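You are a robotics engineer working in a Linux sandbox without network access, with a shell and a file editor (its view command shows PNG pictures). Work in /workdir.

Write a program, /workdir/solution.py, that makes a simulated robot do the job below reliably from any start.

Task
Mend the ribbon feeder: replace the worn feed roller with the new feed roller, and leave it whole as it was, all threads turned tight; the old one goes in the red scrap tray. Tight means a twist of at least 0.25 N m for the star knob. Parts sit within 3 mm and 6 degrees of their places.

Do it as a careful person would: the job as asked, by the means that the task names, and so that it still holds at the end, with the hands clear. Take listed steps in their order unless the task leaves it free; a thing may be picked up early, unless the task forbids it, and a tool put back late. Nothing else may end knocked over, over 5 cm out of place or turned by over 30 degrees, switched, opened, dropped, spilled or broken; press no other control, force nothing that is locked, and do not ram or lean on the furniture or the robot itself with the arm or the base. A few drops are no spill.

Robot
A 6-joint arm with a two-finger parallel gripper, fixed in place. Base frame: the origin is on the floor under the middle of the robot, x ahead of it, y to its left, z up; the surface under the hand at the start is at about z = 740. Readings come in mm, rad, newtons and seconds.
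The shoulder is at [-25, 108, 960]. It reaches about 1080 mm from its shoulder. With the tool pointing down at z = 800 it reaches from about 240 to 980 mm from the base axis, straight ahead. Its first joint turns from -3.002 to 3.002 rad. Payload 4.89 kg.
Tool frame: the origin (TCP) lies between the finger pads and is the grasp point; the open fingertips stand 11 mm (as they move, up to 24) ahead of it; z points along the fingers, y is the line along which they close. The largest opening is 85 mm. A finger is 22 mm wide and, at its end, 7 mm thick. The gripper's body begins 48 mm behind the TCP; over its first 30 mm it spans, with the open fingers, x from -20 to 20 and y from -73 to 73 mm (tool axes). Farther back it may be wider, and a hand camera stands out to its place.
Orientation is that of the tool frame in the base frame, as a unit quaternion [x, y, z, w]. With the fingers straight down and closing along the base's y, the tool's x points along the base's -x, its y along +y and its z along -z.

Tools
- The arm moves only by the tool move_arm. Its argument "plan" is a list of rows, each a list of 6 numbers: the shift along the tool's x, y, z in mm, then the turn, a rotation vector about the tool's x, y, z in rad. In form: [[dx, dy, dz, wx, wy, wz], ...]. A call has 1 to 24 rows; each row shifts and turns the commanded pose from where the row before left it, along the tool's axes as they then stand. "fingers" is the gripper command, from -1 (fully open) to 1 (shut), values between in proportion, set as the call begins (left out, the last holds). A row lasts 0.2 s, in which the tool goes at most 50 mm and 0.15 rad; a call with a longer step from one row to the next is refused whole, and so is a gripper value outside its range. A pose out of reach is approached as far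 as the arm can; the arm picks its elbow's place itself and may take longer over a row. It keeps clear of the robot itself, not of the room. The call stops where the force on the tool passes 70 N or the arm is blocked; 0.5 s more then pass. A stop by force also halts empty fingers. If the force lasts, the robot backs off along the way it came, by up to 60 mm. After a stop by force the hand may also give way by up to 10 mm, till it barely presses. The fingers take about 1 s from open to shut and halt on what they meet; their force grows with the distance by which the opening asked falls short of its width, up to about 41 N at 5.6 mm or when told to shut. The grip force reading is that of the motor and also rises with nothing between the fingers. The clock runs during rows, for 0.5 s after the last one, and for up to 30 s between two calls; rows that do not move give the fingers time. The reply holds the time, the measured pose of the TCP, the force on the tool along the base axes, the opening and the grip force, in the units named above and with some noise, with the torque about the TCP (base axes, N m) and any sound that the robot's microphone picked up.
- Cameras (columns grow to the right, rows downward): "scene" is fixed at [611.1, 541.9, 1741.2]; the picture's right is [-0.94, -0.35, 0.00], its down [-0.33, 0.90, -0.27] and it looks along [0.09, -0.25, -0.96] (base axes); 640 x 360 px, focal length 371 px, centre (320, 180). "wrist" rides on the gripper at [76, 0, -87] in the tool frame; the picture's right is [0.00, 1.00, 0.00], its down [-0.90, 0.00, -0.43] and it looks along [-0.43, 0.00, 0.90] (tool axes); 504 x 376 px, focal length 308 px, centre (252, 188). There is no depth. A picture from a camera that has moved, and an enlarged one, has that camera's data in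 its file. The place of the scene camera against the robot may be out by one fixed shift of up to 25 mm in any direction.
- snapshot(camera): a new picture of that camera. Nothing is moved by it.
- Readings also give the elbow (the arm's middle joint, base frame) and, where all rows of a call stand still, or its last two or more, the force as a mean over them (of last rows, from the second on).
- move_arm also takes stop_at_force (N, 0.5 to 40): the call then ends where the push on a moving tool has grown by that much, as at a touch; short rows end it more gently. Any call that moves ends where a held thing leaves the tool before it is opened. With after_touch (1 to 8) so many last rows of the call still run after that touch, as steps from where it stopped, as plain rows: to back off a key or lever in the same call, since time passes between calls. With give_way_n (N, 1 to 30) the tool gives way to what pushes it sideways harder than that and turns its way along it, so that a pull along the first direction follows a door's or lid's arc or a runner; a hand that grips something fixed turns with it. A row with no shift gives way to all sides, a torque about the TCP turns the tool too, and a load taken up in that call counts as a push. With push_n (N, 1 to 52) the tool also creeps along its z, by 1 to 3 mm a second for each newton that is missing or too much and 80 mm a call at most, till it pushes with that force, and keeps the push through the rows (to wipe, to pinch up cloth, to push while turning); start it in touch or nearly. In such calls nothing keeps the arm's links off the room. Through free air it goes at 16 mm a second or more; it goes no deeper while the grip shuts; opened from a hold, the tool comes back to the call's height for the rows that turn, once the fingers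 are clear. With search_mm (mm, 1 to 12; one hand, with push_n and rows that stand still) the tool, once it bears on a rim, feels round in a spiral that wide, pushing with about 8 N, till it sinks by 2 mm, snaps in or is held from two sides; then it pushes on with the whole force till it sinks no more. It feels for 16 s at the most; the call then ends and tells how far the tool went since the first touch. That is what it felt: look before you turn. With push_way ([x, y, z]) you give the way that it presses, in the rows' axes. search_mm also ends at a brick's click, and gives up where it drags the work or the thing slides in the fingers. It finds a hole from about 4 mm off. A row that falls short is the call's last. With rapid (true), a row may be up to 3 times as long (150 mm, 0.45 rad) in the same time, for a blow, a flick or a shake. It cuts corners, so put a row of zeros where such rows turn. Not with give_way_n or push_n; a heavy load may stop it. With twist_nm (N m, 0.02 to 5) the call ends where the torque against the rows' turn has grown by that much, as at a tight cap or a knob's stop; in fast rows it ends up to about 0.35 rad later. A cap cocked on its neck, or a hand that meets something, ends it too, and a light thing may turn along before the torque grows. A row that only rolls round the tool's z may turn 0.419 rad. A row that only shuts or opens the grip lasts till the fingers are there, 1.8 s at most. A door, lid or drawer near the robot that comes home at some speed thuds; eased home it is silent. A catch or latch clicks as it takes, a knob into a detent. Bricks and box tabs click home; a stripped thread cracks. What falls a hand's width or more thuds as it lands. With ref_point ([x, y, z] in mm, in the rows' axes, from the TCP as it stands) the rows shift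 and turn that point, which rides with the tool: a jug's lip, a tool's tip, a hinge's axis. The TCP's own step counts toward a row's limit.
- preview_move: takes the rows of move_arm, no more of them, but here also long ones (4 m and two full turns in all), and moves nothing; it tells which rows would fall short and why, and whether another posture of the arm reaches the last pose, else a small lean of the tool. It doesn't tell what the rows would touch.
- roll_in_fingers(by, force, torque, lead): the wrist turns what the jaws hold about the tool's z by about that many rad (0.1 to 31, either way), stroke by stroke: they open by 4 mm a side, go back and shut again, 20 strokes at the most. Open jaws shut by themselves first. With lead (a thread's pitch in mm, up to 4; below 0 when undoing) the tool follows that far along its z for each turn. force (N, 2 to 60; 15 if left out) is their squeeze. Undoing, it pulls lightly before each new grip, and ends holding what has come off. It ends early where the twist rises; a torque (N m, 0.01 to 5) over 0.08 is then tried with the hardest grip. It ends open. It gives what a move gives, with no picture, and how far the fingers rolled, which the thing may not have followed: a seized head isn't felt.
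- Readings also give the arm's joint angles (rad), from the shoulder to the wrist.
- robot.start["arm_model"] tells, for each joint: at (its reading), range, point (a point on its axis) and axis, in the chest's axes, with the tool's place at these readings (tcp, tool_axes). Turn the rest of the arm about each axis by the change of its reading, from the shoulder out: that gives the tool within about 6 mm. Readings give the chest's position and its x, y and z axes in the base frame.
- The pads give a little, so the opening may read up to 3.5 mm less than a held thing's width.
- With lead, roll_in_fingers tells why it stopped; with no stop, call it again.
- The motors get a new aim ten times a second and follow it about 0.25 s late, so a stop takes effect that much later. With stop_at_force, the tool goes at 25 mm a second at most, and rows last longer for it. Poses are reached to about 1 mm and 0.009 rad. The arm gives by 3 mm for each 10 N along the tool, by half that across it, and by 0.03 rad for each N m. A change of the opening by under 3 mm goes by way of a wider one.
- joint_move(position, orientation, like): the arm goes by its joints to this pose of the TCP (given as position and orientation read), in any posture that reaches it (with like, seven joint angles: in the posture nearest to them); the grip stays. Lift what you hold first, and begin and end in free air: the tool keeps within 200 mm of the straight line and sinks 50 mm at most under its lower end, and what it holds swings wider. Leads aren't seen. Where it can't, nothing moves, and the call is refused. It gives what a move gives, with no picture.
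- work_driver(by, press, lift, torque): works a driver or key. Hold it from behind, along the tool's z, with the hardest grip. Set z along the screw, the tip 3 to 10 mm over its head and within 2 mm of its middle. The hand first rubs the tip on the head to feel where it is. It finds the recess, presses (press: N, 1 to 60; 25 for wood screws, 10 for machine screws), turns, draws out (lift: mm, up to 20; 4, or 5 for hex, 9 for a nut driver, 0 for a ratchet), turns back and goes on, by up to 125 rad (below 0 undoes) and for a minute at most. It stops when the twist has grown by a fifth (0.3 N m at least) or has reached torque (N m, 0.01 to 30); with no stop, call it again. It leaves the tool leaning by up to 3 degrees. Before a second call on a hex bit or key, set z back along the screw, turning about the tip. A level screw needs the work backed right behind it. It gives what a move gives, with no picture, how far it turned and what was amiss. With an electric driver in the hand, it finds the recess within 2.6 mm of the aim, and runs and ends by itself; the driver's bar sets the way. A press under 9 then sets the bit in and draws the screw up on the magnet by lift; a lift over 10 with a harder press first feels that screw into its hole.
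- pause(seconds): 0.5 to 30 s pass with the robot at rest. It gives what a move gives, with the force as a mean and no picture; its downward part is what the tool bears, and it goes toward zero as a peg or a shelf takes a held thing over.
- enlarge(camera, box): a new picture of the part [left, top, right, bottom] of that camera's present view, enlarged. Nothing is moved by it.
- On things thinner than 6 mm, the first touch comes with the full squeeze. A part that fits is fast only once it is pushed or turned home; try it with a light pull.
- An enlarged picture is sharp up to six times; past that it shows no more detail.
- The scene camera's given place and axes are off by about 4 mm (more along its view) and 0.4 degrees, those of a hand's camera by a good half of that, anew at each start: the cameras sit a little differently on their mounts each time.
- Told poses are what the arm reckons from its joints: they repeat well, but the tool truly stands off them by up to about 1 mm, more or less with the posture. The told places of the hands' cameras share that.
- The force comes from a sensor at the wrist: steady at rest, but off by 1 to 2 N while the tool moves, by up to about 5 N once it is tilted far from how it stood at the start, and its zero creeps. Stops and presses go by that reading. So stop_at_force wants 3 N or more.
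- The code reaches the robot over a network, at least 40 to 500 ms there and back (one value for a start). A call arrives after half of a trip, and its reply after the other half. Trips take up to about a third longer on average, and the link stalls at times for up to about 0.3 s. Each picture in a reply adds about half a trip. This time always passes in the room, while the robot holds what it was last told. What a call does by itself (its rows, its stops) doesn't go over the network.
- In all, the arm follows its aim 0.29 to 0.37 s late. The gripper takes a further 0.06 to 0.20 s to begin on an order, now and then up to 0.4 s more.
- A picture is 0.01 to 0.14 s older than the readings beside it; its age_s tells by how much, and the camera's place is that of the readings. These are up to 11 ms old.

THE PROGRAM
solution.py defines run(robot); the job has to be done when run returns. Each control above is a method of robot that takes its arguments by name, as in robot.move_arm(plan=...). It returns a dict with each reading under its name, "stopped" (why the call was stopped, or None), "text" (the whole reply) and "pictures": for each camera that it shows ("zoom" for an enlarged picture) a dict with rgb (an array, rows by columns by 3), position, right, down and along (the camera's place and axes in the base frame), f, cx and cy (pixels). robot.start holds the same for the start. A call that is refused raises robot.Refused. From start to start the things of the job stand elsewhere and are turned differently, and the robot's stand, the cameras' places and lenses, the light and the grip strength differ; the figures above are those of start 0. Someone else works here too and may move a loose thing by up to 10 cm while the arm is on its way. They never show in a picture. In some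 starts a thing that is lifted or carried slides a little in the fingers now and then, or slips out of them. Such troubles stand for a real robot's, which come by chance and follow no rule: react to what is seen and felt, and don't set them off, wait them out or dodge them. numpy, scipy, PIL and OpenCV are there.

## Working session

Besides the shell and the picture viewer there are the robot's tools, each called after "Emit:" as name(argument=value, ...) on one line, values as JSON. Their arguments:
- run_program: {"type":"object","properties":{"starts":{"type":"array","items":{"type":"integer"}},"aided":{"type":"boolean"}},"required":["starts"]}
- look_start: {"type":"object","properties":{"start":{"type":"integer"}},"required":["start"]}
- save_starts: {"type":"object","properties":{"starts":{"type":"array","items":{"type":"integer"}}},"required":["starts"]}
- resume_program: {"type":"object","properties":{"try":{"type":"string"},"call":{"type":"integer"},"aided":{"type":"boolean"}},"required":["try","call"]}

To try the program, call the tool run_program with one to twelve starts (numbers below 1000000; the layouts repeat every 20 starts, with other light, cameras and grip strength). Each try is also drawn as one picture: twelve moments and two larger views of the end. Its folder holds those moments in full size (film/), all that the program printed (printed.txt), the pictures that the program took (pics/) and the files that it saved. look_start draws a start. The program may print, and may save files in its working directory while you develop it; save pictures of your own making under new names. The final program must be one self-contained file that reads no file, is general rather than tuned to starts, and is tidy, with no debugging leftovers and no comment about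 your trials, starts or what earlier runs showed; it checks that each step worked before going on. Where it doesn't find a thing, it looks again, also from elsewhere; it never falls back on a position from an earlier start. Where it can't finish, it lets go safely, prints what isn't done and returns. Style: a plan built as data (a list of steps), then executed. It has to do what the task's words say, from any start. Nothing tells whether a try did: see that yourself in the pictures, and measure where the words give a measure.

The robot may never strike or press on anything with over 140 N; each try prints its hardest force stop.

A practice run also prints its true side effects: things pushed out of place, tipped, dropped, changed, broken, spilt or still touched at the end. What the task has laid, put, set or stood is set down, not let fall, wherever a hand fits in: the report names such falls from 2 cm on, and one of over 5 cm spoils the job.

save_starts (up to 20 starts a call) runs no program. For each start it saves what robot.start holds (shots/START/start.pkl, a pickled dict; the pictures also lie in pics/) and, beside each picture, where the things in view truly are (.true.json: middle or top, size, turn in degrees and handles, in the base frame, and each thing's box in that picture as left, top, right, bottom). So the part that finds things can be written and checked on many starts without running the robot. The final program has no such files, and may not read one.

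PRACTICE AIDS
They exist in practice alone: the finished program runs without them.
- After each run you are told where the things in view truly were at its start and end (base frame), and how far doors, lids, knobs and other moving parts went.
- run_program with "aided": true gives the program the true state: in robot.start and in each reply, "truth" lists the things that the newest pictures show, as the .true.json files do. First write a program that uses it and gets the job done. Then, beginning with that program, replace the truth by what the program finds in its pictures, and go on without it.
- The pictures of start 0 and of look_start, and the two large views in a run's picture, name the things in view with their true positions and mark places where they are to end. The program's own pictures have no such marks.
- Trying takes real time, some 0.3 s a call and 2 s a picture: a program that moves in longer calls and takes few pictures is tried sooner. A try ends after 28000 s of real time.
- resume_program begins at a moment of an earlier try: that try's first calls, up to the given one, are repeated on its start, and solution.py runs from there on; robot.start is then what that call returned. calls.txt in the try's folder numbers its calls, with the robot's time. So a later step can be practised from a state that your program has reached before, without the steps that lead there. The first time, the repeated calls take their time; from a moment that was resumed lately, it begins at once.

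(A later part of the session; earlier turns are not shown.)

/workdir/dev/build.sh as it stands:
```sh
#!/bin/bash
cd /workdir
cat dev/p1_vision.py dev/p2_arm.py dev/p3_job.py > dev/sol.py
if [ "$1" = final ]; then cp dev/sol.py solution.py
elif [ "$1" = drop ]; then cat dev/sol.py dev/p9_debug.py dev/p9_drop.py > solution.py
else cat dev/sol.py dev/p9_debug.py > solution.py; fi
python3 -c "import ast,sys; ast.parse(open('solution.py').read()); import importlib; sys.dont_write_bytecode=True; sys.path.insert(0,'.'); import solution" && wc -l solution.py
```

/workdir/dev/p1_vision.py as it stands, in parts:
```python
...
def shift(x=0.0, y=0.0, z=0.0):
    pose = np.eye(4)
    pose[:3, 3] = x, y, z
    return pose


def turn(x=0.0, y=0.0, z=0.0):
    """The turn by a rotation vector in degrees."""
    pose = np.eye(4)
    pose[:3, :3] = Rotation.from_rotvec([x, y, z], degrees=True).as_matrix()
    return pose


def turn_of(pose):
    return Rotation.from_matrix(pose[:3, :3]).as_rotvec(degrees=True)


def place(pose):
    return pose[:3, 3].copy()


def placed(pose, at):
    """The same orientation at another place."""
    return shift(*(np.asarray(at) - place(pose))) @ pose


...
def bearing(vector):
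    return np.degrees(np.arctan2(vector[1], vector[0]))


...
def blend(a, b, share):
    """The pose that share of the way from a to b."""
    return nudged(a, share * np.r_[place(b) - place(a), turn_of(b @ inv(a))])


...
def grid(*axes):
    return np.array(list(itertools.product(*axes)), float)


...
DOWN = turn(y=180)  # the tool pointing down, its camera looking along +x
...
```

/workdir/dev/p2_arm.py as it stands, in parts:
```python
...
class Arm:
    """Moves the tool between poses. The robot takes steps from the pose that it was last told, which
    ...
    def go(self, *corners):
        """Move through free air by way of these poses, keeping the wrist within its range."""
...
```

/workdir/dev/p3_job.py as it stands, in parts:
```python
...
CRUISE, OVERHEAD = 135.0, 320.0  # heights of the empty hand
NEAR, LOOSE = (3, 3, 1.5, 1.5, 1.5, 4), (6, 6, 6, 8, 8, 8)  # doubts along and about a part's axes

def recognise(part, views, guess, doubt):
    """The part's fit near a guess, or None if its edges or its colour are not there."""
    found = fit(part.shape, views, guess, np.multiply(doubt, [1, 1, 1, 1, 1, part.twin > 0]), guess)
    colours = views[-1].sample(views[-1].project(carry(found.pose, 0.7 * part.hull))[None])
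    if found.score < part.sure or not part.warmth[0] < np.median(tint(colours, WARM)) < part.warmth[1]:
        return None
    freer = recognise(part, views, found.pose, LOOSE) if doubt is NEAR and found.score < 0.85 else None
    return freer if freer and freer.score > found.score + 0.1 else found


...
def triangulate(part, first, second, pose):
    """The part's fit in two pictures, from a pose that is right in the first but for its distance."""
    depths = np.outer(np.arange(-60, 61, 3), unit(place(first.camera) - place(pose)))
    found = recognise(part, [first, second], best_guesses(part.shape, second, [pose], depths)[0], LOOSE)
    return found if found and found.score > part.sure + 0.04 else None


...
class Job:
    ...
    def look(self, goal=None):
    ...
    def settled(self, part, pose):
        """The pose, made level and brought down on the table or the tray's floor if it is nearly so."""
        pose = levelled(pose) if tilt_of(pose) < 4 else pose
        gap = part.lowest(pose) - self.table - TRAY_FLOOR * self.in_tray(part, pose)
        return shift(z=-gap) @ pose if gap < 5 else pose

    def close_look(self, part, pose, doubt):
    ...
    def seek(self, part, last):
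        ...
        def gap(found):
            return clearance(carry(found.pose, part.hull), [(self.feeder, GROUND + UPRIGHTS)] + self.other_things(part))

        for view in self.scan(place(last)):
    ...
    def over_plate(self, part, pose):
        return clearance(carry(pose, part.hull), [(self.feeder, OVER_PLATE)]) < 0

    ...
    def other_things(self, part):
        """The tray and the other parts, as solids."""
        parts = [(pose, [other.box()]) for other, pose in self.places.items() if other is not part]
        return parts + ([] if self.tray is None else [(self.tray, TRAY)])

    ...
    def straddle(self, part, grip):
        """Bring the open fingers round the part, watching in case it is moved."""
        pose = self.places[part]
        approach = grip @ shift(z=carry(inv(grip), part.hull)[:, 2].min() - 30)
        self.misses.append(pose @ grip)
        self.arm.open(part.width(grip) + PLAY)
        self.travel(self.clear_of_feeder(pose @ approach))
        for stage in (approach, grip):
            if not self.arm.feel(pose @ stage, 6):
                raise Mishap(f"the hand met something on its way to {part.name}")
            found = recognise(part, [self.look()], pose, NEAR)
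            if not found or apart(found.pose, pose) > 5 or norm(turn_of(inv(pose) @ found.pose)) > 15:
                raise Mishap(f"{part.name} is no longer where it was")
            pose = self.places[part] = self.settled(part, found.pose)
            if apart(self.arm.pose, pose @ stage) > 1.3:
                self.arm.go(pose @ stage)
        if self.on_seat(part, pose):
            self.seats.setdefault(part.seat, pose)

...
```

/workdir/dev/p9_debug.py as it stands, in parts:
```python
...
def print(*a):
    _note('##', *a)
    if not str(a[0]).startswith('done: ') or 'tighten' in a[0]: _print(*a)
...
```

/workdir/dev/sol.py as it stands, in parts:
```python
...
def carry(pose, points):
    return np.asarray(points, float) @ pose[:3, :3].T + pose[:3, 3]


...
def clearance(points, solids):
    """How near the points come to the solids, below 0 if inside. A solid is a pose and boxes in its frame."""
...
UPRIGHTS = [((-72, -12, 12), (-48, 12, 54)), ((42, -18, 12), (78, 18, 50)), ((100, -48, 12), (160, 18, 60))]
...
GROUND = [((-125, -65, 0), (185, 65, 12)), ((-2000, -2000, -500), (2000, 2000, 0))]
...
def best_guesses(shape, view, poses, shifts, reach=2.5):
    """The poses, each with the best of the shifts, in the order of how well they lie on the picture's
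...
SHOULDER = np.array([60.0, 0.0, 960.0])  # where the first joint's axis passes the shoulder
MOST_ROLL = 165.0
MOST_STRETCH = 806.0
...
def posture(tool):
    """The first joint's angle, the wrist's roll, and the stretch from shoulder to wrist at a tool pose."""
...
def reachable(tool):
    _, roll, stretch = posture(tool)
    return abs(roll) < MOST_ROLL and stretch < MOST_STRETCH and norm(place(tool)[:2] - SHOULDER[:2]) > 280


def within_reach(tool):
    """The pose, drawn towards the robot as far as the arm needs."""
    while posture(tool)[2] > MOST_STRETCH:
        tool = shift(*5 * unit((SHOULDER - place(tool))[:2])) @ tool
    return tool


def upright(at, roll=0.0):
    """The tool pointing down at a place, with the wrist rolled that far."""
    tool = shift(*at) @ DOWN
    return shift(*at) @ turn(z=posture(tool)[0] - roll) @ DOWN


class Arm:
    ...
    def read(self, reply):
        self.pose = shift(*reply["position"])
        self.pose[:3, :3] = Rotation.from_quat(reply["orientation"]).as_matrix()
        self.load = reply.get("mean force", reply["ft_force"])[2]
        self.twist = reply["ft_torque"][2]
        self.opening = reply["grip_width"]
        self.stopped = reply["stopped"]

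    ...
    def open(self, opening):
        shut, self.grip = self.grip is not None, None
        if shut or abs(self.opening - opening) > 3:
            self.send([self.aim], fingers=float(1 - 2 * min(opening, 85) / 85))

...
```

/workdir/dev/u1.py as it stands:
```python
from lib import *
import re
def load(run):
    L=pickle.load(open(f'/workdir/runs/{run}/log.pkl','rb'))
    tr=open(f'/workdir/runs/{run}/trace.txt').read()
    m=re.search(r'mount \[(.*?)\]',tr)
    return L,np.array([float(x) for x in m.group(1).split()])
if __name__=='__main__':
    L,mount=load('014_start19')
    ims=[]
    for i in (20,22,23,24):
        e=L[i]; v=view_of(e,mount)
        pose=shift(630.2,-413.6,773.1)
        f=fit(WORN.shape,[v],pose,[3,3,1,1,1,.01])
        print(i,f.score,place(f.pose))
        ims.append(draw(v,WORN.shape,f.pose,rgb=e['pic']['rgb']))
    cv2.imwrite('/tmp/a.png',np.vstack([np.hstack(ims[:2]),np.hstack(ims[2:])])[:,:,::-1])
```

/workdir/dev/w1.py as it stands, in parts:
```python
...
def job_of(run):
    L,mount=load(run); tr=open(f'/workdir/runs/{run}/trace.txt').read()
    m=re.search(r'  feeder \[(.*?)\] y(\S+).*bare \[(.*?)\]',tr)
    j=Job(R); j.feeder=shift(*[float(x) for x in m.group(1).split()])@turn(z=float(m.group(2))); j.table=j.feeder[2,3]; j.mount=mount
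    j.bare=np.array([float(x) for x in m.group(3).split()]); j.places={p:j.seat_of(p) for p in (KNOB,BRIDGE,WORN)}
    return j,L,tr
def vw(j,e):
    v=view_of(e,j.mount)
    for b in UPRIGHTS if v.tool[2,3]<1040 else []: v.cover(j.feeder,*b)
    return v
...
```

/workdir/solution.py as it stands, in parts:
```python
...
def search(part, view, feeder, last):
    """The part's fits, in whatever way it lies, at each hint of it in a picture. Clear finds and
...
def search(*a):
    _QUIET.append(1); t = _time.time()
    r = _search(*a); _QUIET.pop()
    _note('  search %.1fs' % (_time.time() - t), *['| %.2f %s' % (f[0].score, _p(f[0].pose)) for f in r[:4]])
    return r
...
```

```bash
cd /workdir && grep -n "DROP\|^## " runs/025_start16/trace.txt | cut -c1-200 | head -30; n=$(grep -n "PIC 38" runs/025_start16/trace.txt | head -1 | cut -d: -f1); sed -n "$((n-14)),$((n+60))p" runs/025_start16/trace.txt | cut -c1-180
```

```text
20:## done: find the feeder
88:## DROP the star knob at [599. 179. 858.] [([535.0, 237.0, 753.0], 180)]
89:## unscrew the star knob and set it aside: staged drop
128:## done: unscrew the star knob and set it aside
159:## DROP the bridge at [653. 332. 857.] [([649.0, 356.0, 752.0], 24)]
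160:## lift off the bridge and set it aside: staged drop
238:## done: lift off the bridge and set it aside
275:## DROP the worn roller at [739. 279. 862.] [([693.0, 280.0, 777.0], 90)]
276:## put the worn roller in the scrap tray: staged drop
314:## put the worn roller in the scrap tray: the worn roller is no longer where it was
355:## put the worn roller in the scrap tray: the worn roller is no longer where it was
381:## put the worn roller in the scrap tray: the worn roller is no longer where it was
423:## put the worn roller in the scrap tray: the worn roller is no longer where it was
465:## put the worn roller in the scrap tray: the worn roller is no longer where it was
507:## put the worn roller in the scrap tray: the worn roller is no longer where it was
549:## put the worn roller in the scrap tray: the worn roller is no longer where it was
591:## put the worn roller in the scrap tray: the worn roller is no longer where it was
617:## put the worn roller in the scrap tray: the worn roller is no longer where it was
660:## put the worn roller in the scrap tray: the worn roller is no longer where it was
686:## put the worn roller in the scrap tray: the worn roller is no longer where it was
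712:## NOT DONE: put the worn roller in the scrap tray
713:## NOT DONE: put the new roller on the shaft
714:## NOT DONE: put the bridge back on its pins
715:## NOT DONE: screw the star knob back on
716:## NOT DONE: tighten the star knob
143 t 304.5 13  [735.8, 287.4, 934.1] y94.3 t0.2 j-82 F [0.66, -0.43, -0.01] T 0.0 w 16.1  
144 PIC 35 wrist
> seek the worn roller
145 t 309.1 19  [736.5, 287.1, 1060.9] y12.6 t0.1 j0 F [0.4, 0.0, 0.2] T 0.01 w 16.1  
146 t 310.9 1 {'fingers': -1.0} [736.5, 287.1, 1060.9] y12.6 t0.1 j0 F [0.41, -0.15, 0.07] T 0.02 w 84.7  
147 PIC 36 wrist
  search 7.2s | 0.91 [692.2 279.5 778.5] y145.4 t88.5
148 t 317.7 7  [565.3, 342.6, 1060.6] y12.6 t0.1 j9 F [-0.1, -0.09, -0.3] T 0.01 w 84.7  
149 PIC 37 wrist
  fit roller 0.69 [693.8 281.1 777.6] y147.9 t83.2 moved [ 1.6  1.7 -0.9]
  fit roller 0.70 [693.8 281.1 777.7] y147.9 t83.2 moved [ 1.3  1.1 -1.1]
  fit roller 0.69 [693.8 281.1 777.7] y148.0 t83.2 moved [ 1.7  1.6 -2.2]
  fit roller 0.73 [692.3 279.7 778.1] y-34.3 t91.5 moved [ 0.2  0.1 -1.2]
150 t 321.2 13  [691.6, 279.8, 875.5] y12.6 t0.1 j0 F [0.68, -0.13, -0.3] T 0.02 w 84.7  
151 PIC 38 wrist
  fit roller 0.60 [697.6 280.5 771.5] y-35.7 t95.1 moved [ 5.3  0.9 -6.6]
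  located [697.6 280.5 766.9] y-35.7 t84.9
152 t 325.4 16  [690.2, 549.2, 1060.9] y32.0 t0.4 j-0 F [0.08, 0.05, 0.63] T 0.01 w 84.7  
153 PIC 39 wrist
> spot_tray
  fit tray_edges 0.95 [699.9 554.3 740.5] y0.1 t0.0 moved [ 0.1  0.1 -0. ]
< spot_tray True
> free_spots the worn roller
154 t 327.8 8  [604.4, 332.3, 1060.6] y19.3 t0.3 j-0 F [0.25, -0.55, -0.21] T 0.0 w 84.7  
155 PIC 40 wrist
> best_grip the worn roller
  grip spin -90 skew 60 d 14.0 w 49.8 strain 8.0 tooltilt 25
> straddle the worn roller
156 t 329.7 1 {'fingers': -0.5} [604.5, 332.5, 1060.7] y19.3 t0.3 j-0 F [0.52, 0.0, 0.09] T 0.02 w 64.0  
157 t 335.2 24  [712.8, 300.9, 1060.6] y-125.6 t25.0 j147 F [0.4, 0.6, -0.5] T 0.04 w 64.0  
158 t 337.2 7  [712.0, 301.4, 875.2] y-125.6 t25.0 j147 F [1.09, 0.52, -0.82] T 0.01 w 64.0  
159 t 340.1 3 {'stop_at_force': 6} [713.1, 300.9, 821.5] y-125.6 t25.0 j147 F [0.6, 0.9, -0.3] T 0.05 w 64.0  
160 PIC 41 wrist
## put the worn roller in the scrap tray: the worn roller is no longer where it was
> let_go
161 t 341.7 4  [720.0, 311.7, 875.1] y-125.6 t25.0 j147 F [0.8, 0.6, -0.7] T 0.02 w 64.0  
> locate the worn roller
162 t 343.6 6  [698.2, 280.5, 876.0] y-133.5 t0.3 j146 F [0.55, 0.03, 0.05] T 0.02 w 64.0  
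163 PIC 42 wrist
> seek the worn roller
164 t 349.2 24  [697.7, 280.4, 1060.4] y-2.7 t0.1 j15 F [0.5, -0.3, 0.0] T 0.01 w 64.0  
165 t 350.6 4  [697.7, 280.4, 1060.3] y12.4 t0.1 j0 F [0.52, -0.24, 0.05] T 0.01 w 64.0  
166 t 351.9 1 {'fingers': -1.0} [697.7, 280.4, 1060.3] y12.6 t0.1 j0 F [0.6, -0.1, 0.01] T 0.01 w 84.7  
167 PIC 43 wrist
  search 4.9s | 0.86 [697.  281.5 759.2] y-33.3 t92.4
168 t 358.5 6  [569.6, 344.3, 1060.2] y12.6 t0.1 j9 F [0.01, -0.15, -0.18] T 0.01 w 84.7  
169 PIC 44 wrist
  fit roller 0.82 [694.  281.3 777.5] y-31.7 t97.1 moved [0.3 0.6 0.7]
  fit roller 0.84 [693.9 281.3 777.5] y148.3 t83.0 moved [0.  0.6 1.4]
  fit roller 0.84 [693.9 281.3 777.6] y-31.6 t97.1 moved [0.  0.5 1.2]
  fit roller 0.82 [693.8 281.3 777.8] y-31.7 t97.0 moved [ 2.  2. -1.]
  fit roller 0.85 [693.8 280.8 777.2] y147.9 t84.5 moved [-0.7 -1.   0.8]
  fit roller 0.83 [693.8 281.3 777.9] y148.3 t82.8 moved [ 1.2  0.5 -1.4]
  fit roller 0.80 [693.9 281.2 777.7] y148.3 t83.0 moved [ 0.9  0.4 -1.9]
170 t 362.2 13  [693.7, 280.9, 875.7] y12.6 t0.1 j0 F [0.85, 0.04, -0.32] T 0.02 w 84.7  
171 PIC 45 wrist
  fit roller 0.60 [695.4 281.6 774.8] y149.0 t83.3 moved [ 1.6  0.8 -2.4]
  located [695.4 281.6 774.8] y149.0 t83.3
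172 t 366.4 16  [690.8, 549.3, 1060.5] y31.9 t0.2 j0 F [0.19, -0.11, 0.42] T 0.02 w 85.1  
173 PIC 46 wrist
> spot_tray
  fit tray_edges 1.00 [699.7 554.1 740.5] y0.2 t0.0 moved [-0.2 -0.1 -0. ]
< spot_tray True
> free_spots the worn roller
174 t 368.9 8  [605.0, 332.2, 1060.7] y19.5 t0.4 j-0 F [0.34, -0.8, -0.26] T 0.01 w 84.7  
175 PIC 47 wrist
> best_grip the worn roller
  grip spin -96 skew 50 d 14.0 w 49.8 strain 7.5 tooltilt 34
> straddle the worn roller
176 t 370.7 1 {'fingers': -0.5} [605.0, 332.3, 1060.7] y19.5 t0.4 j-0 F [0.45, -0.1, 0.06] T 0.02 w 64.0  
177 t 374.9 18  [707.1, 313.2, 875.7] y53.5 t33.8 j-28 F [1.33, 0.33, -1.3] T -0.01 w 64.0  
178 t 377.7 3 {'stop_at_force': 6} [707.5, 312.9, 824.5] y53.5 t33.9 j-28 F [0.9, 0.2, -0.2] T -0.02 w 64.0  
179 PIC 48 wrist
  fit roller 0.49 [692.8 279.7 775.2] y145.7 t86.0 moved [-2.6 -1.9  0.3]
## put the worn roller in the scrap tray: the worn roller is no longer where it was
```

```bash
cd /workdir && cat > dev/z1.py <<'E'
from w1 import *
for at in ([254.6,284.6,1060],[355,124,1060],[340,0,1060],[300,200,1060],[345.7,351,1060],[340,0,800],[340,0,900]):
    print(at, np.round(posture(upright(at)),1))
E
python3 dev/z1.py; python3 - <<'E'
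import pickle
s=pickle.load(open('/workdir/shots/0/start.pkl','rb'))
print(s['arm_model'])
E
grep -n "^82\|^83" runs/025_start4/calls.txt | cut -c1-400
```

```text
[254.6, 284.6, 1060] [ 32.8  -0.  405.4]
[355, 124, 1060] [ -2.    0.  391.5]
[340, 0, 1060] [-28.6   0.  371.8]
[300, 200, 1060] [ 14.4   0.  387.5]
[345.7, 351, 1060] [ 33.6  -0.  476.8]
[340, 0, 800] [-28.6   0.  167.3]
[340, 0, 900] [-28.6   0.  233.2]
{'at': [0.66724, 0.19356, 0.0, 1.60082, 1.7942, 1.57097, 0.66741], 'range': [[-2.96706, 2.96706], [-1.65806, 1.95477], [0.0, 0.0], [0.03491, 2.86234], [-1.15192, 4.76475], [-2.96706, 2.96706], [-3.05433, 3.05433]], 'point': [[60.0, 0.0, 0.0], [-25.4, 108.4, 0.0], [-25.4, 108.4, 0.0], [119.9, 56.1, 417.1], [420.1, 292.6, 330.1], [341.5, 392.4, 330.1], [420.1, 454.3, 230.1]], 'axis': [[0.0, 0.0, 1.0], [-0.6189, 0.7855, 0.0], [0.0, 0.0, 0.0], [-0.6189, 0.7855, 0.0], [0.6189, -0.7855, 0.0], [-0.7855, -0.6189, 0.0001], [0.0, -0.0002, -1.0]], 'slides': [False, False, False, False, False, False, False], 'tcp': [420.1, 454.2, 88.1], 'tool_axes': [[-1.0, 0.0, 0.0], [0.0, 1.0, -0.0002], [0.0, -0.0002, -1.0]]}
82:82 211.9 s move_arm
83:83 212.9 s move_arm
```

```bash
cd /workdir && cat > dev/z1.py <<'E'
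from w1 import *
j,L,tr=job_of('025_start4')
first=vw(j,L[16])
above = upright([345.7,351, j.table + OVERHEAD])
for x,y in grid([-40,110],[-90,90]):
    g=within_reach(above@shift(x,y)); print(place(g).round(1), reachable(g), np.round(posture(g),1), bearing(-g[:3,0]), abs(place(inv(first.tool) @ g)[:2].prod()))
E
python3 dev/z1.py; sed -n 115,140p runs/025_start4/trace.txt | cut -c1-200
```

```text
[ 428.9  298.2 1060.1] True [ 22.5 -11.1 493. ] 33.633322715130305 11830.16814379346
[ 329.2  448.1 1060.1] True [ 44.2  10.5 530.3] 33.633322715130305 12252.847903806356
[ 304.   215.1 1060.1] True [ 17.1 -16.6 394.5] 33.633322715130305 4870.625889553942
[ 204.3  365.  1060.1] True [ 48.5  14.8 435.1] 33.633322715130305 37569.16898791634
## unscrew the star knob and set it aside: the arm does not get where it is sent
> let_go
> locate the star knob
85 t 217.7 16  [539.4, 201.7, 923.1] y21.7 t0.0 j-14 F [0.31, -0.22, -0.36] T -0.01 w 85.2  
86 PIC 17 wrist
> seek the star knob
87 t 220.6 10  [539.8, 201.9, 1060.1] y7.9 t0.1 j0 F [0.19, -0.45, -0.58] T 0.0 w 85.2  
88 PIC 18 wrist
  search 33.8s | 0.76 [649.4 355.8 755.3] y-177.7 t65.4 | 0.72 [621.5 312.7 755.9] y104.2 t66.0 | 0.66 [656.3 291.6 786.4] y92.1 t62.8 | 0.75 [992.5 397.8 755.2] y-159.8 t57.7
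89 t 246.0 9  [656.1, 455.1, 1060.3] y20.0 t0.1 j7 F [-0.43, -0.1, 0.32] T 0.0 w 85.2  
90 PIC 19 wrist
  fit knob_edges 0.43 [625.7 335.4 800. ] y-165.6 t65.3 moved [-0.3 -0.6 -2.5]
91 t 247.8 4  [633.3, 410.9, 1060.0] y17.1 t0.2 j8 F [-0.15, -0.18, -0.25] T 0.0 w 85.2  
92 PIC 20 wrist
93 t 249.7 4  [673.2, 388.8, 1060.6] y14.7 t0.2 j7 F [-0.35, -0.07, 0.1] T -0.02 w 85.2  
94 PIC 21 wrist
  fit knob_edges 0.45 [671.5 296.  783.2] y91.3 t117.6 moved [-1.3  1.5  1.4]
95 t 253.1 13  [355.1, 124.4, 1059.6] y-2.1 t0.2 j0 F [-0.6, -0.76, -0.33] T -0.01 w 85.2  
96 PIC 22 wrist
  search 36.1s | 0.90 [345.9 351.1 753.5] y-78.0 t91.1
97 t 270.0 10  [255.2, 283.1, 1059.9] y21.7 t0.3 j11 F [0.2, -0.7, -0.2] T 0.0 w 85.2  
98 t 270.9 5  [255.4, 283.0, 1059.9] y21.7 t0.2 j11 F [0.7, -0.7, 0.1] T 0.0 w 85.2  
99 t 271.9 5  [255.4, 283.0, 1059.9] y21.7 t0.2 j11 F [0.2, -1.0, 0.2] T -0.01 w 85.2  
## unscrew the star knob and set it aside: the arm does not get where it is sent
> let_go
> locate the star knob
```

```bash
cd /workdir && ls runs/025_start4/film | head -20; python3 - <<'E'
import pickle
L=pickle.load(open('/workdir/runs/025_start4/log.pkl','rb'))
print(len(L))
E
```

```text
00_0s.png
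01_19s.png
02_53s.png
03_73s.png
04_93s.png
05_120s.png
06_185s.png
07_305s.png
08_412s.png
09_520s.png
10_682s.png
11_859s.png
83
```

View /workdir/runs/025_start4/film.png

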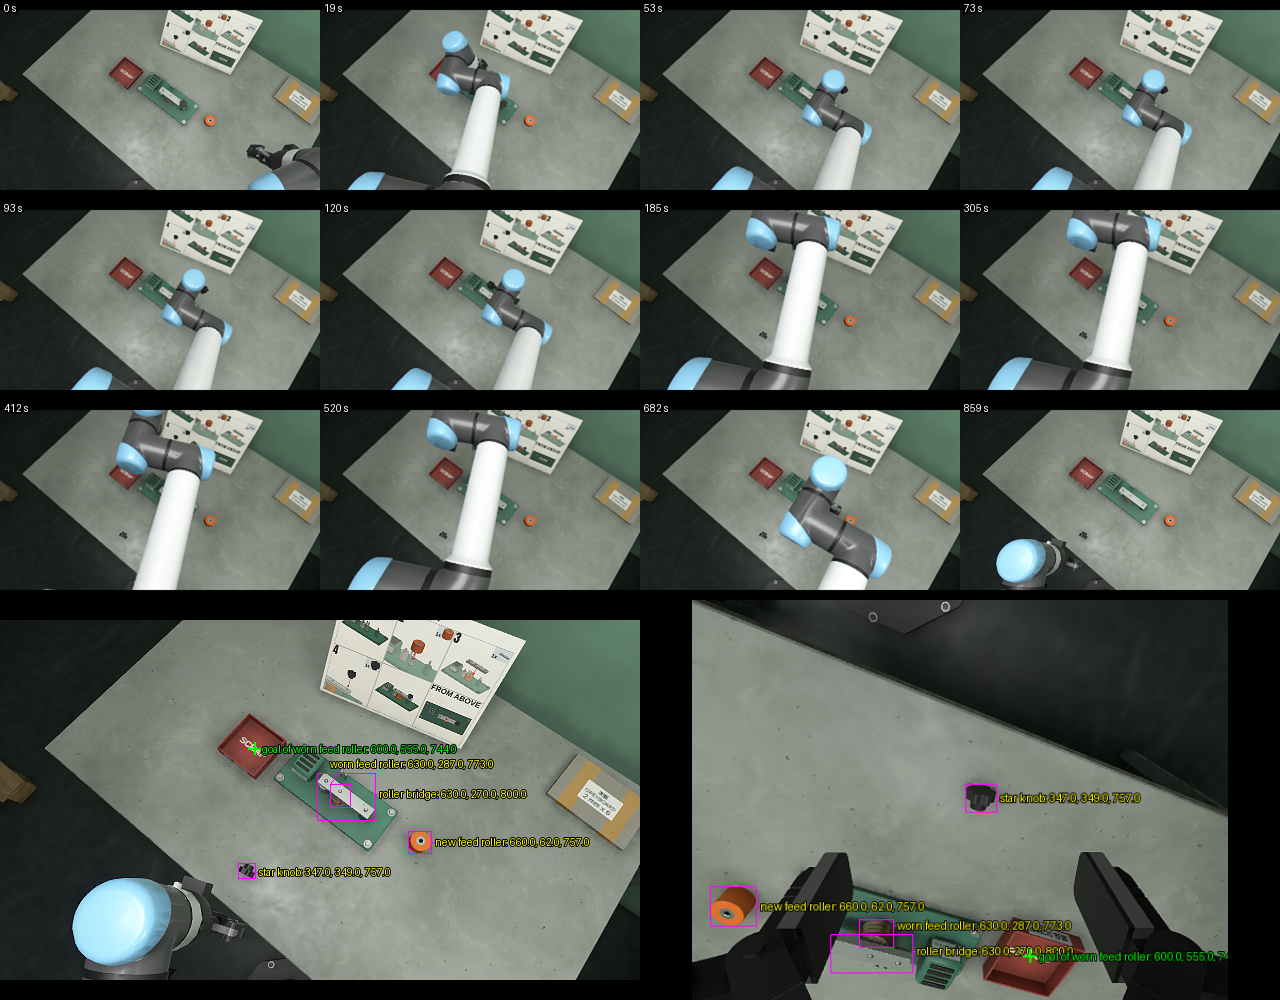

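```bash
cd /workdir && python3 - <<'E'
import pickle,glob
for k in range(0,20):
    s=pickle.load(open(f'/workdir/shots/{k}/start.pkl','rb')); print(k,s['chest position'],s['position'],end=' | ')
E
cat dev/p1_vision.py dev/p2_arm.py > solution.py; cat >> solution.py <<'E'

def rows(a, goals):
    out=[]
    for g in goals:
        s=inv(a)@g; out.append([*place(s).round(1).tolist(), *np.radians(turn_of(s)).round(3).tolist()]); a=g
    return out
def run(robot):
    arm=Arm(robot)
    print(robot.start['joint angles'])
    g=placed(turn(z=33.6)@DOWN,[204.3,365,1060.1])
    print(robot.preview_move(plan=rows(arm.aim,[blend(arm.aim,g,k/10) for k in range(1,11)]))['text'])
    try: arm.go(g)
    except Mishap as e: print(e)
    r=robot.pause(seconds=0.5); print(r['text'])
E
```

```text
0 [-0.2, -0.0, 959.9] [420.2, 454.2, 1048.1] | 1 [0.0, -0.1, 960.2] [377.5, 408.2, 1098.3] | 2 [-0.0, 0.0, 960.1] [627.5, 125.6, 1050.7] | 3 [0.0, -0.1, 959.9] [420.4, 463.4, 1074.7] | 4 [-0.2, -0.1, 960.0] [549.3, -112.5, 1096.9] | 5 [0.0, -0.1, 960.0] [486.6, 391.7, 1046.6] | 6 [0.0, 0.1, 959.9] [583.7, -192.8, 1047.3] | 7 [0.1, 0.1, 960.0] [535.5, 167.2, 1080.7] | 8 [-0.2, -0.1, 959.9] [606.5, 183.3, 1113.3] | 9 [0.0, -0.2, 960.0] [567.5, 5.2, 1056.2] | 10 [-0.2, -0.1, 960.0] [540.0, -123.9, 1112.2] | 11 [0.1, -0.1, 959.9] [546.4, -198.9, 1112.1] | 12 [0.1, -0.0, 959.9] [583.2, -52.8, 1061.5] | 13 [-0.1, -0.0, 960.1] [404.1, 230.0, 1056.9] | 14 [0.1, -0.0, 960.0] [516.6, 308.8, 1072.3] | 15 [-0.1, -0.0, 960.0] [621.0, -82.3, 1041.2] | 16 [0.0, -0.2, 959.9] [557.8, 58.2, 1018.6] | 17 [0.1, 0.1, 960.1] [445.5, -114.9, 1071.5] | 18 [0.0, -0.1, 959.9] [274.8, 389.6, 1110.0] | 19 [-0.1, -0.0, 959.8] [139.7, -542.9, 1108.7] | 
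```

Emit:
resume_program(try="025_start4", call=81, aided=true)

```text
start 4: the program ran to its end; ended at 198 s after 5 calls; force stops 0; side effects: none; picture: runs/026_start4/film.png
truly, at the start (base frame, mm): new feed roller middle [660.0, 62.0, 757.0], turned 25.0 degrees; roller bridge middle [630.0, 270.0, 800.0], turned -90.0 degrees; star knob middle [630.0, 210.0, 819.0], turned -90.0 degrees; worn feed roller middle [630.0, 287.0, 773.0], turned -90.0 degrees; red scrap tray top [600.0, 555.0, 744.0], turned -90.0 degrees
truly, at the end (base frame, mm): new feed roller middle [660.0, 62.0, 757.0], turned 25.0 degrees; roller bridge middle [630.0, 270.0, 800.0], turned -90.0 degrees; star knob middle [347.0, 349.0, 757.0], turned 102.0 degrees; worn feed roller middle [630.0, 287.0, 773.0], turned -90.0 degrees; red scrap tray top [600.0, 555.0, 744.0], turned -90.0 degrees
[-0.03, -0.487, 0.0, 2.143, 1.656, 1.576, 0.009]
would fall short: row 7, 8, 9, 10 (row 7: the arm would meet the robot's body; short by 8.0 mm and 0.017 rad; another posture of the arm reaches the last pose)
the arm does not get where it is sent
t: 197.8
position: [254.3, 284.1, 1060.8]
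orientation: [-0.189, 0.982, 0.001, -0.001]
ft_force: [-0.2, -0.8, -0.7]
mean force: [-0.18, -0.54, -0.51]
ft_torque: [0.13, -0.04, 0.01]
grip_width: 85.2
finger_force: 0.0
joint angles: [0.569, -0.417, 0.0, 2.105, 1.686, 1.569, 0.188]
elbow: [-89.2, -87.0, 1349.0]
chest position: [-0.2, -0.1, 960.0]
chest axes: [[1.0, 0.0, 0.0], [0.0, 1.0, 0.0], [0.0, 0.0, 1.0]]
```

```bash
cd /workdir && cat dev/p1_vision.py dev/p2_arm.py > solution.py; cat >> solution.py <<'E'
import re
def rows(a, goals):
    out=[]
    for g in goals:
        s=inv(a)@g; out.append([*place(s).round(1).tolist(), *np.radians(turn_of(s)).round(3).tolist()]); a=g
    return out
def run(robot):
    arm=Arm(robot)
    arm.go(upright([650,0,1100]))
    for z in (1060,875,760):
      for b in (-75,-50,-25,0,15,30,45,60,75,90):
        at=lambda r,z,b: upright([60+r*np.cos(np.radians(b)),r*np.sin(np.radians(b)),z])
        radii=list(range(520,199,-20))
        goals=[at(590,1100,b*k/4) for k in range(1,5)]+[at(560,z,b)]+[at(r,z,b) for r in radii]
        t=robot.preview_move(plan=rows(arm.aim,goals))['text']
        m=re.search(r'row (\d+).*\(row \d+: (.*?);',t)
        print(z,b,(radii[int(m.group(1))-6] if int(m.group(1))>5 else 'early',m.group(2)) if m else t[:60])
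E
```

```text
(no output)
```

Emit:
run_program(starts=[4,1], aided=true)

```text
start 4: the program ran to its end; ended at 4 s after 31 calls; force stops 0; side effects: none; picture: runs/027_start4/film.png
truly, at the start (base frame, mm): new feed roller middle [660.0, 62.0, 757.0], turned 25.0 degrees; roller bridge middle [630.0, 270.0, 800.0], turned -90.0 degrees; star knob middle [630.0, 210.0, 819.0], turned -90.0 degrees; worn feed roller middle [630.0, 287.0, 773.0], turned -90.0 degrees; red scrap tray top [600.0, 555.0, 744.0], turned -90.0 degrees
truly, at the end (base frame, mm): new feed roller middle [660.0, 62.0, 757.0], turned 25.0 degrees; roller bridge middle [630.0, 270.0, 800.0], turned -90.0 degrees; star knob middle [630.0, 210.0, 819.0], turned -90.0 degrees; worn feed roller middle [630.0, 287.0, 773.0], turned -90.0 degrees; red scrap tray top [600.0, 555.0, 744.0], turned -90.0 degrees
1060 -75 every row is in reach
1060 -50 every row is in reach
1060 -25 every row is in reach
1060 0 every row is in reach
1060 15 every row is in reach
1060 30 every row is in reach
1060 45 every row is in reach
1060 60 (360, "the arm would meet the robot's body")
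1060 75 (380, "the arm would meet the robot's body")
1060 90 (380, "the arm would meet the robot's body")
875 -75 (220, "the arm would meet the robot's body")
875 -50 (220, "the arm would meet the robot's body")
875 -25 (220, "the arm would meet the robot's body")
875 0 (220, "the arm would meet the robot's body")
875 15 (220, "the arm would meet the robot's body")
875 30 (220, "the arm would meet the robot's body")
875 45 (220, "the arm would meet the robot's body")
875 60 (220, "the arm would meet the robot's body")
875 75 (300, "the arm would meet the robot's body")
875 90 (300, "the arm would meet the robot's body")
760 -75 (260, "the arm would meet the robot's body")
760 -50 (260, "the arm would meet the robot's body")
760 -25 (260, "the arm would meet the robot's body")
760 0 (260, "the arm would meet the robot's body")
760 15 (260, "the arm would meet the robot's body")
760 30 (260, "the arm would meet the robot's body")
760 45 (260, "the arm would meet the robot's body")
760 60 (260, "the arm would meet the robot's body")
760 75 (260, "the arm would meet the robot's body")
760 90 (260, "the arm would meet the robot's body")

start 1: the program ran to its end; ended at 6 s after 31 calls; force stops 0; side effects: none; picture: runs/027_start1/film.png
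truly, at the start (base frame, mm): new feed roller middle [718.0, 149.0, 757.0], turned -37.0 degrees; roller bridge middle [680.0, 320.0, 800.0], turned -90.0 degrees; star knob middle [680.0, 260.0, 819.0], turned -90.0 degrees; worn feed roller middle [680.0, 337.0, 773.0], turned -90.0 degrees; red scrap tray top [650.0, 605.0, 744.0], turned -90.0 degrees
truly, at the end (base frame, mm): new feed roller middle [718.0, 149.0, 757.0], turned -37.0 degrees; roller bridge middle [680.0, 320.0, 800.0], turned -90.0 degrees; star knob middle [680.0, 260.0, 819.0], turned -90.0 degrees; worn feed roller middle [680.0, 337.0, 773.0], turned -90.0 degrees; red scrap tray top [650.0, 605.0, 744.0], turned -90.0 degrees
1060 -75 every row is in reach
1060 -50 every row is in reach
1060 -25 every row is in reach
1060 0 every row is in reach
1060 15 every row is in reach
1060 30 every row is in reach
1060 45 every row is in reach
1060 60 (360, "the arm would meet the robot's body")
1060 75 (380, "the arm would meet the robot's body")
1060 90 (380, "the arm would meet the robot's body")
875 -75 (220, "the arm would meet the robot's body")
875 -50 (220, "the arm would meet the robot's body")
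875 -25 (220, "the arm would meet the robot's body")
875 0 (220, "the arm would meet the robot's body")
875 15 (220, "the arm would meet the robot's body")
875 30 (220, "the arm would meet the robot's body")
875 45 (220, "the arm would meet the robot's body")
875 60 (220, "the arm would meet the robot's body")
875 75 (300, "the arm would meet the robot's body")
875 90 (300, "the arm would meet the robot's body")
760 -75 (260, "the arm would meet the robot's body")
760 -50 (260, "the arm would meet the robot's body")
760 -25 (260, "the arm would meet the robot's body")
760 0 (260, "the arm would meet the robot's body")
760 15 (260, "the arm would meet the robot's body")
760 30 (260, "the arm would meet the robot's body")
760 45 (260, "the arm would meet the robot's body")
760 60 (260, "the arm would meet the robot's body")
760 75 (260, "the arm would meet the robot's body")
760 90 (260, "the arm would meet the robot's body")
```

```bash
cd /workdir && python3 - <<'E'
import re
def sub(path,a,b):
    s=open(path).read(); assert s.count(a)==1,(a,s.count(a)); open(path,'w').write(s.replace(a,b))
sub('dev/p2_arm.py','''    _, roll, stretch = posture(tool)
    return abs(roll) < MOST_ROLL and stretch < MOST_STRETCH and norm(place(tool)[:2] - SHOULDER[:2]) > 280
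''','''    swing, roll, stretch = posture(tool)
    nearest = 390 if swing > 22 and tool[2, 3] > SHOULDER[2] else 280  # or the upper arm meets the robot's body
    return abs(roll) < MOST_ROLL and stretch < MOST_STRETCH and norm(place(tool)[:2] - SHOULDER[:2]) > nearest
''')
p='dev/p3_job.py'
sub(p,'''def recognise(part, views, guess, doubt):
    """The part's fit near a guess, or None if its edges or its colour are not there."""
''','''def recognise(part, views, guess, doubt, leeway=0.0):
    """The part's fit near a guess, or None if its edges or its colour are not there."""
''')
sub(p,'''    if found.score < part.sure or not part.warmth[0]''','''    if found.score < part.sure - leeway or not part.warmth[0]''')
sub(p,'''    found = recognise(part, [first, second], best_guesses(part.shape, second, [pose], depths)[0], LOOSE)
    return found if found and found.score > part.sure + 0.04 else None
''','''    return recognise(part, [first, second], best_guesses(part.shape, second, [pose], depths)[0], LOOSE, leeway=-0.04)
''')
sub(p,'''            found = recognise(part, [self.look()], pose, NEAR)
''','''            found = recognise(part, [self.look()], pose, NEAR, leeway=0.12)
''')
sub(p,'''        return shift(z=-gap) @ pose if gap < 5 else pose
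''','''        return shift(z=-gap) @ pose if gap < 5 and not self.over_plate(part, pose) else pose
''')
sub(p,'''            return clearance(carry(found.pose, part.hull), [(self.feeder, GROUND + UPRIGHTS)] + self.other_things(part))
''','''            hull = carry(found.pose, part.hull)
            to_others = max(clearance(hull, self.other_things(part)), -4)  # they may have been pushed aside
            return min(clearance(hull, [(self.feeder, GROUND + UPRIGHTS)]), to_others)
''')
E
dev/build.sh; awk 'length>120' dev/sol.py; grep -n "DROP" runs/025_start13/trace.txt runs/025_start16/trace.txt runs/025_start4/trace.txt | cut -c1-150; for r in 13 16 4; do n=$(grep -n "DROP" runs/025_start$r/trace.txt | tail -1 | cut -d: -f1); sed -n "$((n-2)),$((n+4))p" runs/025_start$r/trace.txt | cut -c1-120; echo; done
```

```text
1337 solution.py
runs/025_start13/trace.txt:87:## DROP the star knob at [718. 302. 856.] [([643.0, 349.0, 757.0], 90)]
runs/025_start13/trace.txt:144:## DROP the bridge at [735. 361. 856.] [([657.0, 365.0, 755.0], 90)]
runs/025_start16/trace.txt:88:## DROP the star knob at [599. 179. 858.] [([535.0, 237.0, 753.0], 180)]
runs/025_start16/trace.txt:159:## DROP the bridge at [653. 332. 857.] [([649.0, 356.0, 752.0], 24)]
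runs/025_start16/trace.txt:275:## DROP the worn roller at [739. 279. 862.] [([693.0, 280.0, 777.0], 90)]
runs/025_start4/trace.txt:88:## DROP the star knob at [547. 199. 858.] [([347.0, 349.0, 757.0], 90)]
92 t 216.8 1 {'fingers': 1.0} [734.7, 361.1, 871.5] y89.2 t16.6 j-78 F [-0.71, 0.25, -0.85] T 0.0 w 0.0  
93 PIC 19 scene
## DROP the bridge at [735. 361. 856.] [([657.0, 365.0, 755.0], 90)]
## lift off the bridge and set it aside: staged drop
> let_go
94 t 218.3 1 {'fingers': 0.62} [734.7, 361.1, 871.5] y89.2 t16.6 j-78 F [-0.66, 0.13, -0.83] T 0.0 w 15.9  
95 t 219.4 2  [735.0, 360.6, 873.6] y89.2 t16.6 j-78 F [-0.2, 0.2, -0.7] T -0.01 w 15.9  

139 t 298.3 1 {'fingers': 1.0} [739.4, 278.6, 869.8] y71.4 t37.5 j-82 F [1.16, 0.29, 1.28] T 0.08 w 0.0  
140 PIC 34 scene
## DROP the worn roller at [739. 279. 862.] [([693.0, 280.0, 777.0], 90)]
## put the worn roller in the scrap tray: staged drop
> let_go
141 t 299.7 1 {'fingers': 0.62} [739.4, 278.6, 869.7] y71.4 t37.5 j-82 F [1.11, 0.22, 1.38] T 0.08 w 16.1  
142 t 301.2 4  [740.5, 275.7, 875.5] y71.4 t37.5 j-82 F [1.1, 0.1, 0.9] T 0.07 w 16.1  

64 t 141.2 1 {'fingers': 1.0} [547.4, 199.2, 860.0] y146.7 t33.1 j-149 F [0.02, -1.41, -0.33] T -0.12 w 0.0  
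65 PIC 10 scene
## DROP the star knob at [547. 199. 858.] [([347.0, 349.0, 757.0], 90)]
## unscrew the star knob and set it aside: staged drop
> let_go
66 t 142.6 1 {'fingers': 0.62} [547.4, 199.2, 860.0] y146.7 t33.1 j-149 F [-0.13, -1.47, -0.35] T -0.09 w 16.1  
67 t 144.2 4  [555.5, 196.9, 874.7] y146.7 t33.1 j-149 F [-0.2, -0.9, -1.5] T -0.1 w 16.1  
```

Emit:
resume_program(try="025_start13", call=95, aided=true)

```text
start 13: the program ran to its end; ended at 783 s after 270 calls; force stops 0; side effects: none; picture: runs/028_start13/film.png
truly, at the start (base frame, mm): new feed roller middle [620.0, 389.0, 757.0], turned 117.0 degrees; roller bridge middle [730.0, 370.0, 800.0], turned -90.0 degrees; star knob middle [730.0, 310.0, 819.0], turned -90.0 degrees; worn feed roller middle [730.0, 387.0, 773.0], turned -90.0 degrees; red scrap tray top [700.0, 655.0, 744.0], turned -90.0 degrees
truly, at the end (base frame, mm): new feed roller middle [730.0, 387.0, 773.0], turned 158.0 degrees; roller bridge middle [730.0, 370.0, 800.0], turned -90.0 degrees; star knob middle [730.0, 310.0, 819.0], turned 163.0 degrees; worn feed roller middle [702.0, 636.0, 761.0], turned -90.0 degrees; red scrap tray top [700.0, 655.0, 744.0], turned -90.0 degrees; leaflet middle [994.0, 521.0, 873.0], turned -84.0 degrees
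put the new roller on the shaft: the new roller sits askew in the fingers
put the bridge back on its pins: the bridge sits askew in the fingers
screw the star knob back on: the star knob sits askew in the fingers
done: tighten the star knob
```

Emit:
resume_program(try="025_start16", call=142, aided=true)

```text
start 16: the program ran to its end; ended at 1248 s after 440 calls; force stops 0; side effects: none; picture: runs/029_start16/film.png
truly, at the start (base frame, mm): new feed roller middle [612.0, 64.0, 757.0], turned -33.0 degrees; roller bridge middle [730.0, 270.0, 800.0], turned -90.0 degrees; star knob middle [730.0, 210.0, 819.0], turned -90.0 degrees; worn feed roller middle [730.0, 287.0, 773.0], turned -90.0 degrees; red scrap tray top [700.0, 555.0, 744.0], turned -90.0 degrees
truly, at the end (base frame, mm): new feed roller middle [730.0, 287.0, 773.0], turned 57.0 degrees; roller bridge middle [730.0, 270.0, 800.0], turned -90.0 degrees; star knob middle [730.0, 210.0, 819.0], turned -85.0 degrees; worn feed roller middle [701.0, 555.0, 761.0], turned 5.0 degrees; red scrap tray top [700.0, 555.0, 744.0], turned -90.0 degrees; leaflet middle [1063.0, 292.0, 873.0], turned -100.0 degrees
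put the worn roller in the scrap tray: the worn roller is no longer where it was
put the worn roller in the scrap tray: the hand met something on its way to the worn roller
put the worn roller in the scrap tray: the worn roller sits askew in the fingers
put the worn roller in the scrap tray: the part slipped out of the fingers
put the worn roller in the scrap tray: the worn roller sits askew in the fingers
put the worn roller in the scrap tray: the part slipped out of the fingers
put the worn roller in the scrap tray: the worn roller sits askew in the fingers
put the worn roller in the scrap tray: the part slipped out of the fingers
put the bridge back on its pins: the bridge is no longer where it was
put the bridge back on its pins: the part slipped out of the fingers
screw the star knob back on: the star knob sits askew in the fingers
screw the star knob back on: the star knob sits askew in the fingers
screw the star knob back on: the part slipped out of the fingers
done: tighten the star knob
```

Emit:
resume_program(try="025_start4", call=67, aided=true)

```text
start 4: the program ran to its end; ended at 902 s after 307 calls; force stops 0; side effects: none; picture: runs/030_start4/film.png
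truly, at the start (base frame, mm): new feed roller middle [660.0, 62.0, 757.0], turned 25.0 degrees; roller bridge middle [630.0, 270.0, 800.0], turned -90.0 degrees; star knob middle [630.0, 210.0, 819.0], turned -90.0 degrees; worn feed roller middle [630.0, 287.0, 773.0], turned -90.0 degrees; red scrap tray top [600.0, 555.0, 744.0], turned -90.0 degrees
truly, at the end (base frame, mm): new feed roller middle [630.0, 287.0, 773.0], turned 109.0 degrees; roller bridge middle [630.0, 270.0, 800.0], turned -90.0 degrees; star knob middle [630.0, 210.0, 819.0], turned 164.0 degrees; worn feed roller middle [601.0, 556.0, 761.0], turned -90.0 degrees; red scrap tray top [600.0, 555.0, 744.0], turned -90.0 degrees; leaflet middle [990.0, 342.0, 873.0], turned -77.0 degrees
unscrew the star knob and set it aside: the arm does not get where it is sent
unscrew the star knob and set it aside: the arm does not get where it is sent
unscrew the star knob and set it aside: the arm does not get where it is sent
unscrew the star knob and set it aside: the arm does not get where it is sent
screw the star knob back on: the star knob sits askew in the fingers
done: tighten the star knob
```

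```bash
cd /workdir && for n in $(grep -n "does not get" runs/030_start4/trace.txt | cut -d: -f1); do sed -n "$((n-9)),$((n))p" runs/030_start4/trace.txt | cut -c1-130; echo; done
```

```text
30 PIC 13 wrist
31 t 223.6 12  [785.4, 416.0, 1060.3] y15.4 t0.1 j5 F [-0.46, -0.13, 0.82] T 0.0 w 85.2  
32 PIC 14 wrist
33 t 227.5 14  [440.9, 140.0, 1059.3] y0.9 t0.3 j-0 F [-0.17, -0.53, -0.67] T 0.0 w 85.2  
34 PIC 15 wrist
  search 17.3s | 0.98 [345.8 350.2 755.2] y-77.8 t91.9 | 0.63 [648.8 218.1 785.2] y-53.3 t64.1
35 t 247.1 11  [243.7, 326.8, 1059.6] y28.1 t0.2 j12 F [0.6, -0.6, -0.6] T 0.01 w 85.2  
36 t 248.1 4  [244.1, 326.6, 1059.6] y28.1 t0.3 j11 F [-0.1, -0.8, -0.7] T 0.0 w 85.2  
37 t 249.0 4  [244.1, 326.6, 1059.6] y28.1 t0.3 j11 F [0.3, -0.2, -0.5] T 0.0 w 85.2  
## unscrew the star knob and set it aside: the arm does not get where it is sent

47 t 291.2 12  [788.1, 418.5, 1060.8] y15.7 t0.2 j5 F [-0.4, -0.38, 0.88] T -0.01 w 85.2  
48 PIC 20 wrist
  fit knob_edges 0.48 [1007.   412.7  712.6] y-112.9 t38.8 moved [-5.8  1.3  2.9]
49 t 295.1 14  [441.2, 141.2, 1060.0] y1.3 t0.3 j-0 F [-0.39, -0.29, -0.13] T -0.02 w 85.2  
50 PIC 21 wrist
  search 16.3s | 1.00 [346.  350.5 755.2] y-77.8 t91.9 | 0.73 [573.8 158.1 754.9] y-4.2 t91.7 | 0.64 [667.9 221.7 754.4] y-23.1 t7
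51 t 313.6 11  [244.4, 325.7, 1059.7] y28.0 t0.2 j11 F [0.1, -0.5, -0.1] T 0.01 w 85.2  
52 t 314.6 4  [244.7, 325.5, 1059.7] y27.9 t0.2 j11 F [0.2, -0.4, 0.4] T 0.0 w 85.2  
53 t 315.5 4  [244.7, 325.5, 1059.7] y28.0 t0.2 j11 F [0.0, -0.2, 0.0] T 0.0 w 85.2  
## unscrew the star knob and set it aside: the arm does not get where it is sent

62 PIC 25 wrist
63 t 356.5 10  [544.3, 106.9, 1060.0] y7.7 t0.3 j-11 F [-0.1, -0.6, -0.11] T 0.0 w 85.2  
64 PIC 26 wrist
65 t 358.4 5  [441.3, 141.1, 1059.6] y1.0 t0.1 j0 F [-0.43, -0.25, -0.19] T 0.0 w 85.2  
66 PIC 27 wrist
  search 18.7s | 0.99 [345.6 351.  754.6] y-77.9 t91.7 | 0.63 [579.3 157.9 754.7] y-2.2 t91.7 | 0.61 [668.2 222.1 755. ] y-26.0 t7
67 t 378.9 11  [242.9, 329.1, 1059.8] y28.2 t0.2 j12 F [0.0, -0.5, -0.6] T -0.01 w 85.2  
68 t 379.9 4  [242.1, 329.6, 1059.7] y28.2 t0.2 j12 F [0.1, -0.4, -0.4] T -0.01 w 85.2  
69 t 380.8 4  [242.1, 329.6, 1059.7] y28.2 t0.2 j12 F [0.2, -0.5, -0.3] T -0.01 w 85.2  
## unscrew the star knob and set it aside: the arm does not get where it is sent

79 PIC 31 wrist
80 t 423.9 10  [542.0, 103.3, 1060.5] y7.0 t0.2 j-11 F [-0.19, -0.63, 0.08] T -0.01 w 85.2  
81 PIC 32 wrist
82 t 425.8 5  [441.1, 140.4, 1059.9] y1.0 t0.3 j-0 F [-0.37, -0.67, -0.31] T 0.0 w 85.2  
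83 PIC 33 wrist
  search 16.2s | 0.97 [345.7 350.4 755.1] y-77.9 t91.8 | 0.69 [668.3 221.9 755.1] y-26.4 t77.3 | 0.68 [574.9 157.6 752.7] y-1.4 t9
84 t 444.2 11  [240.7, 330.0, 1059.7] y28.4 t0.3 j12 F [0.0, -0.6, -0.1] T 0.0 w 85.2  
85 t 445.2 4  [240.7, 329.9, 1059.7] y28.2 t0.3 j12 F [0.2, -0.4, -0.1] T 0.0 w 85.2  
86 t 446.1 4  [240.7, 329.9, 1059.7] y28.2 t0.3 j12 F [-0.1, -0.3, 0.2] T -0.01 w 85.2  
## unscrew the star knob and set it aside: the arm does not get where it is sent
```

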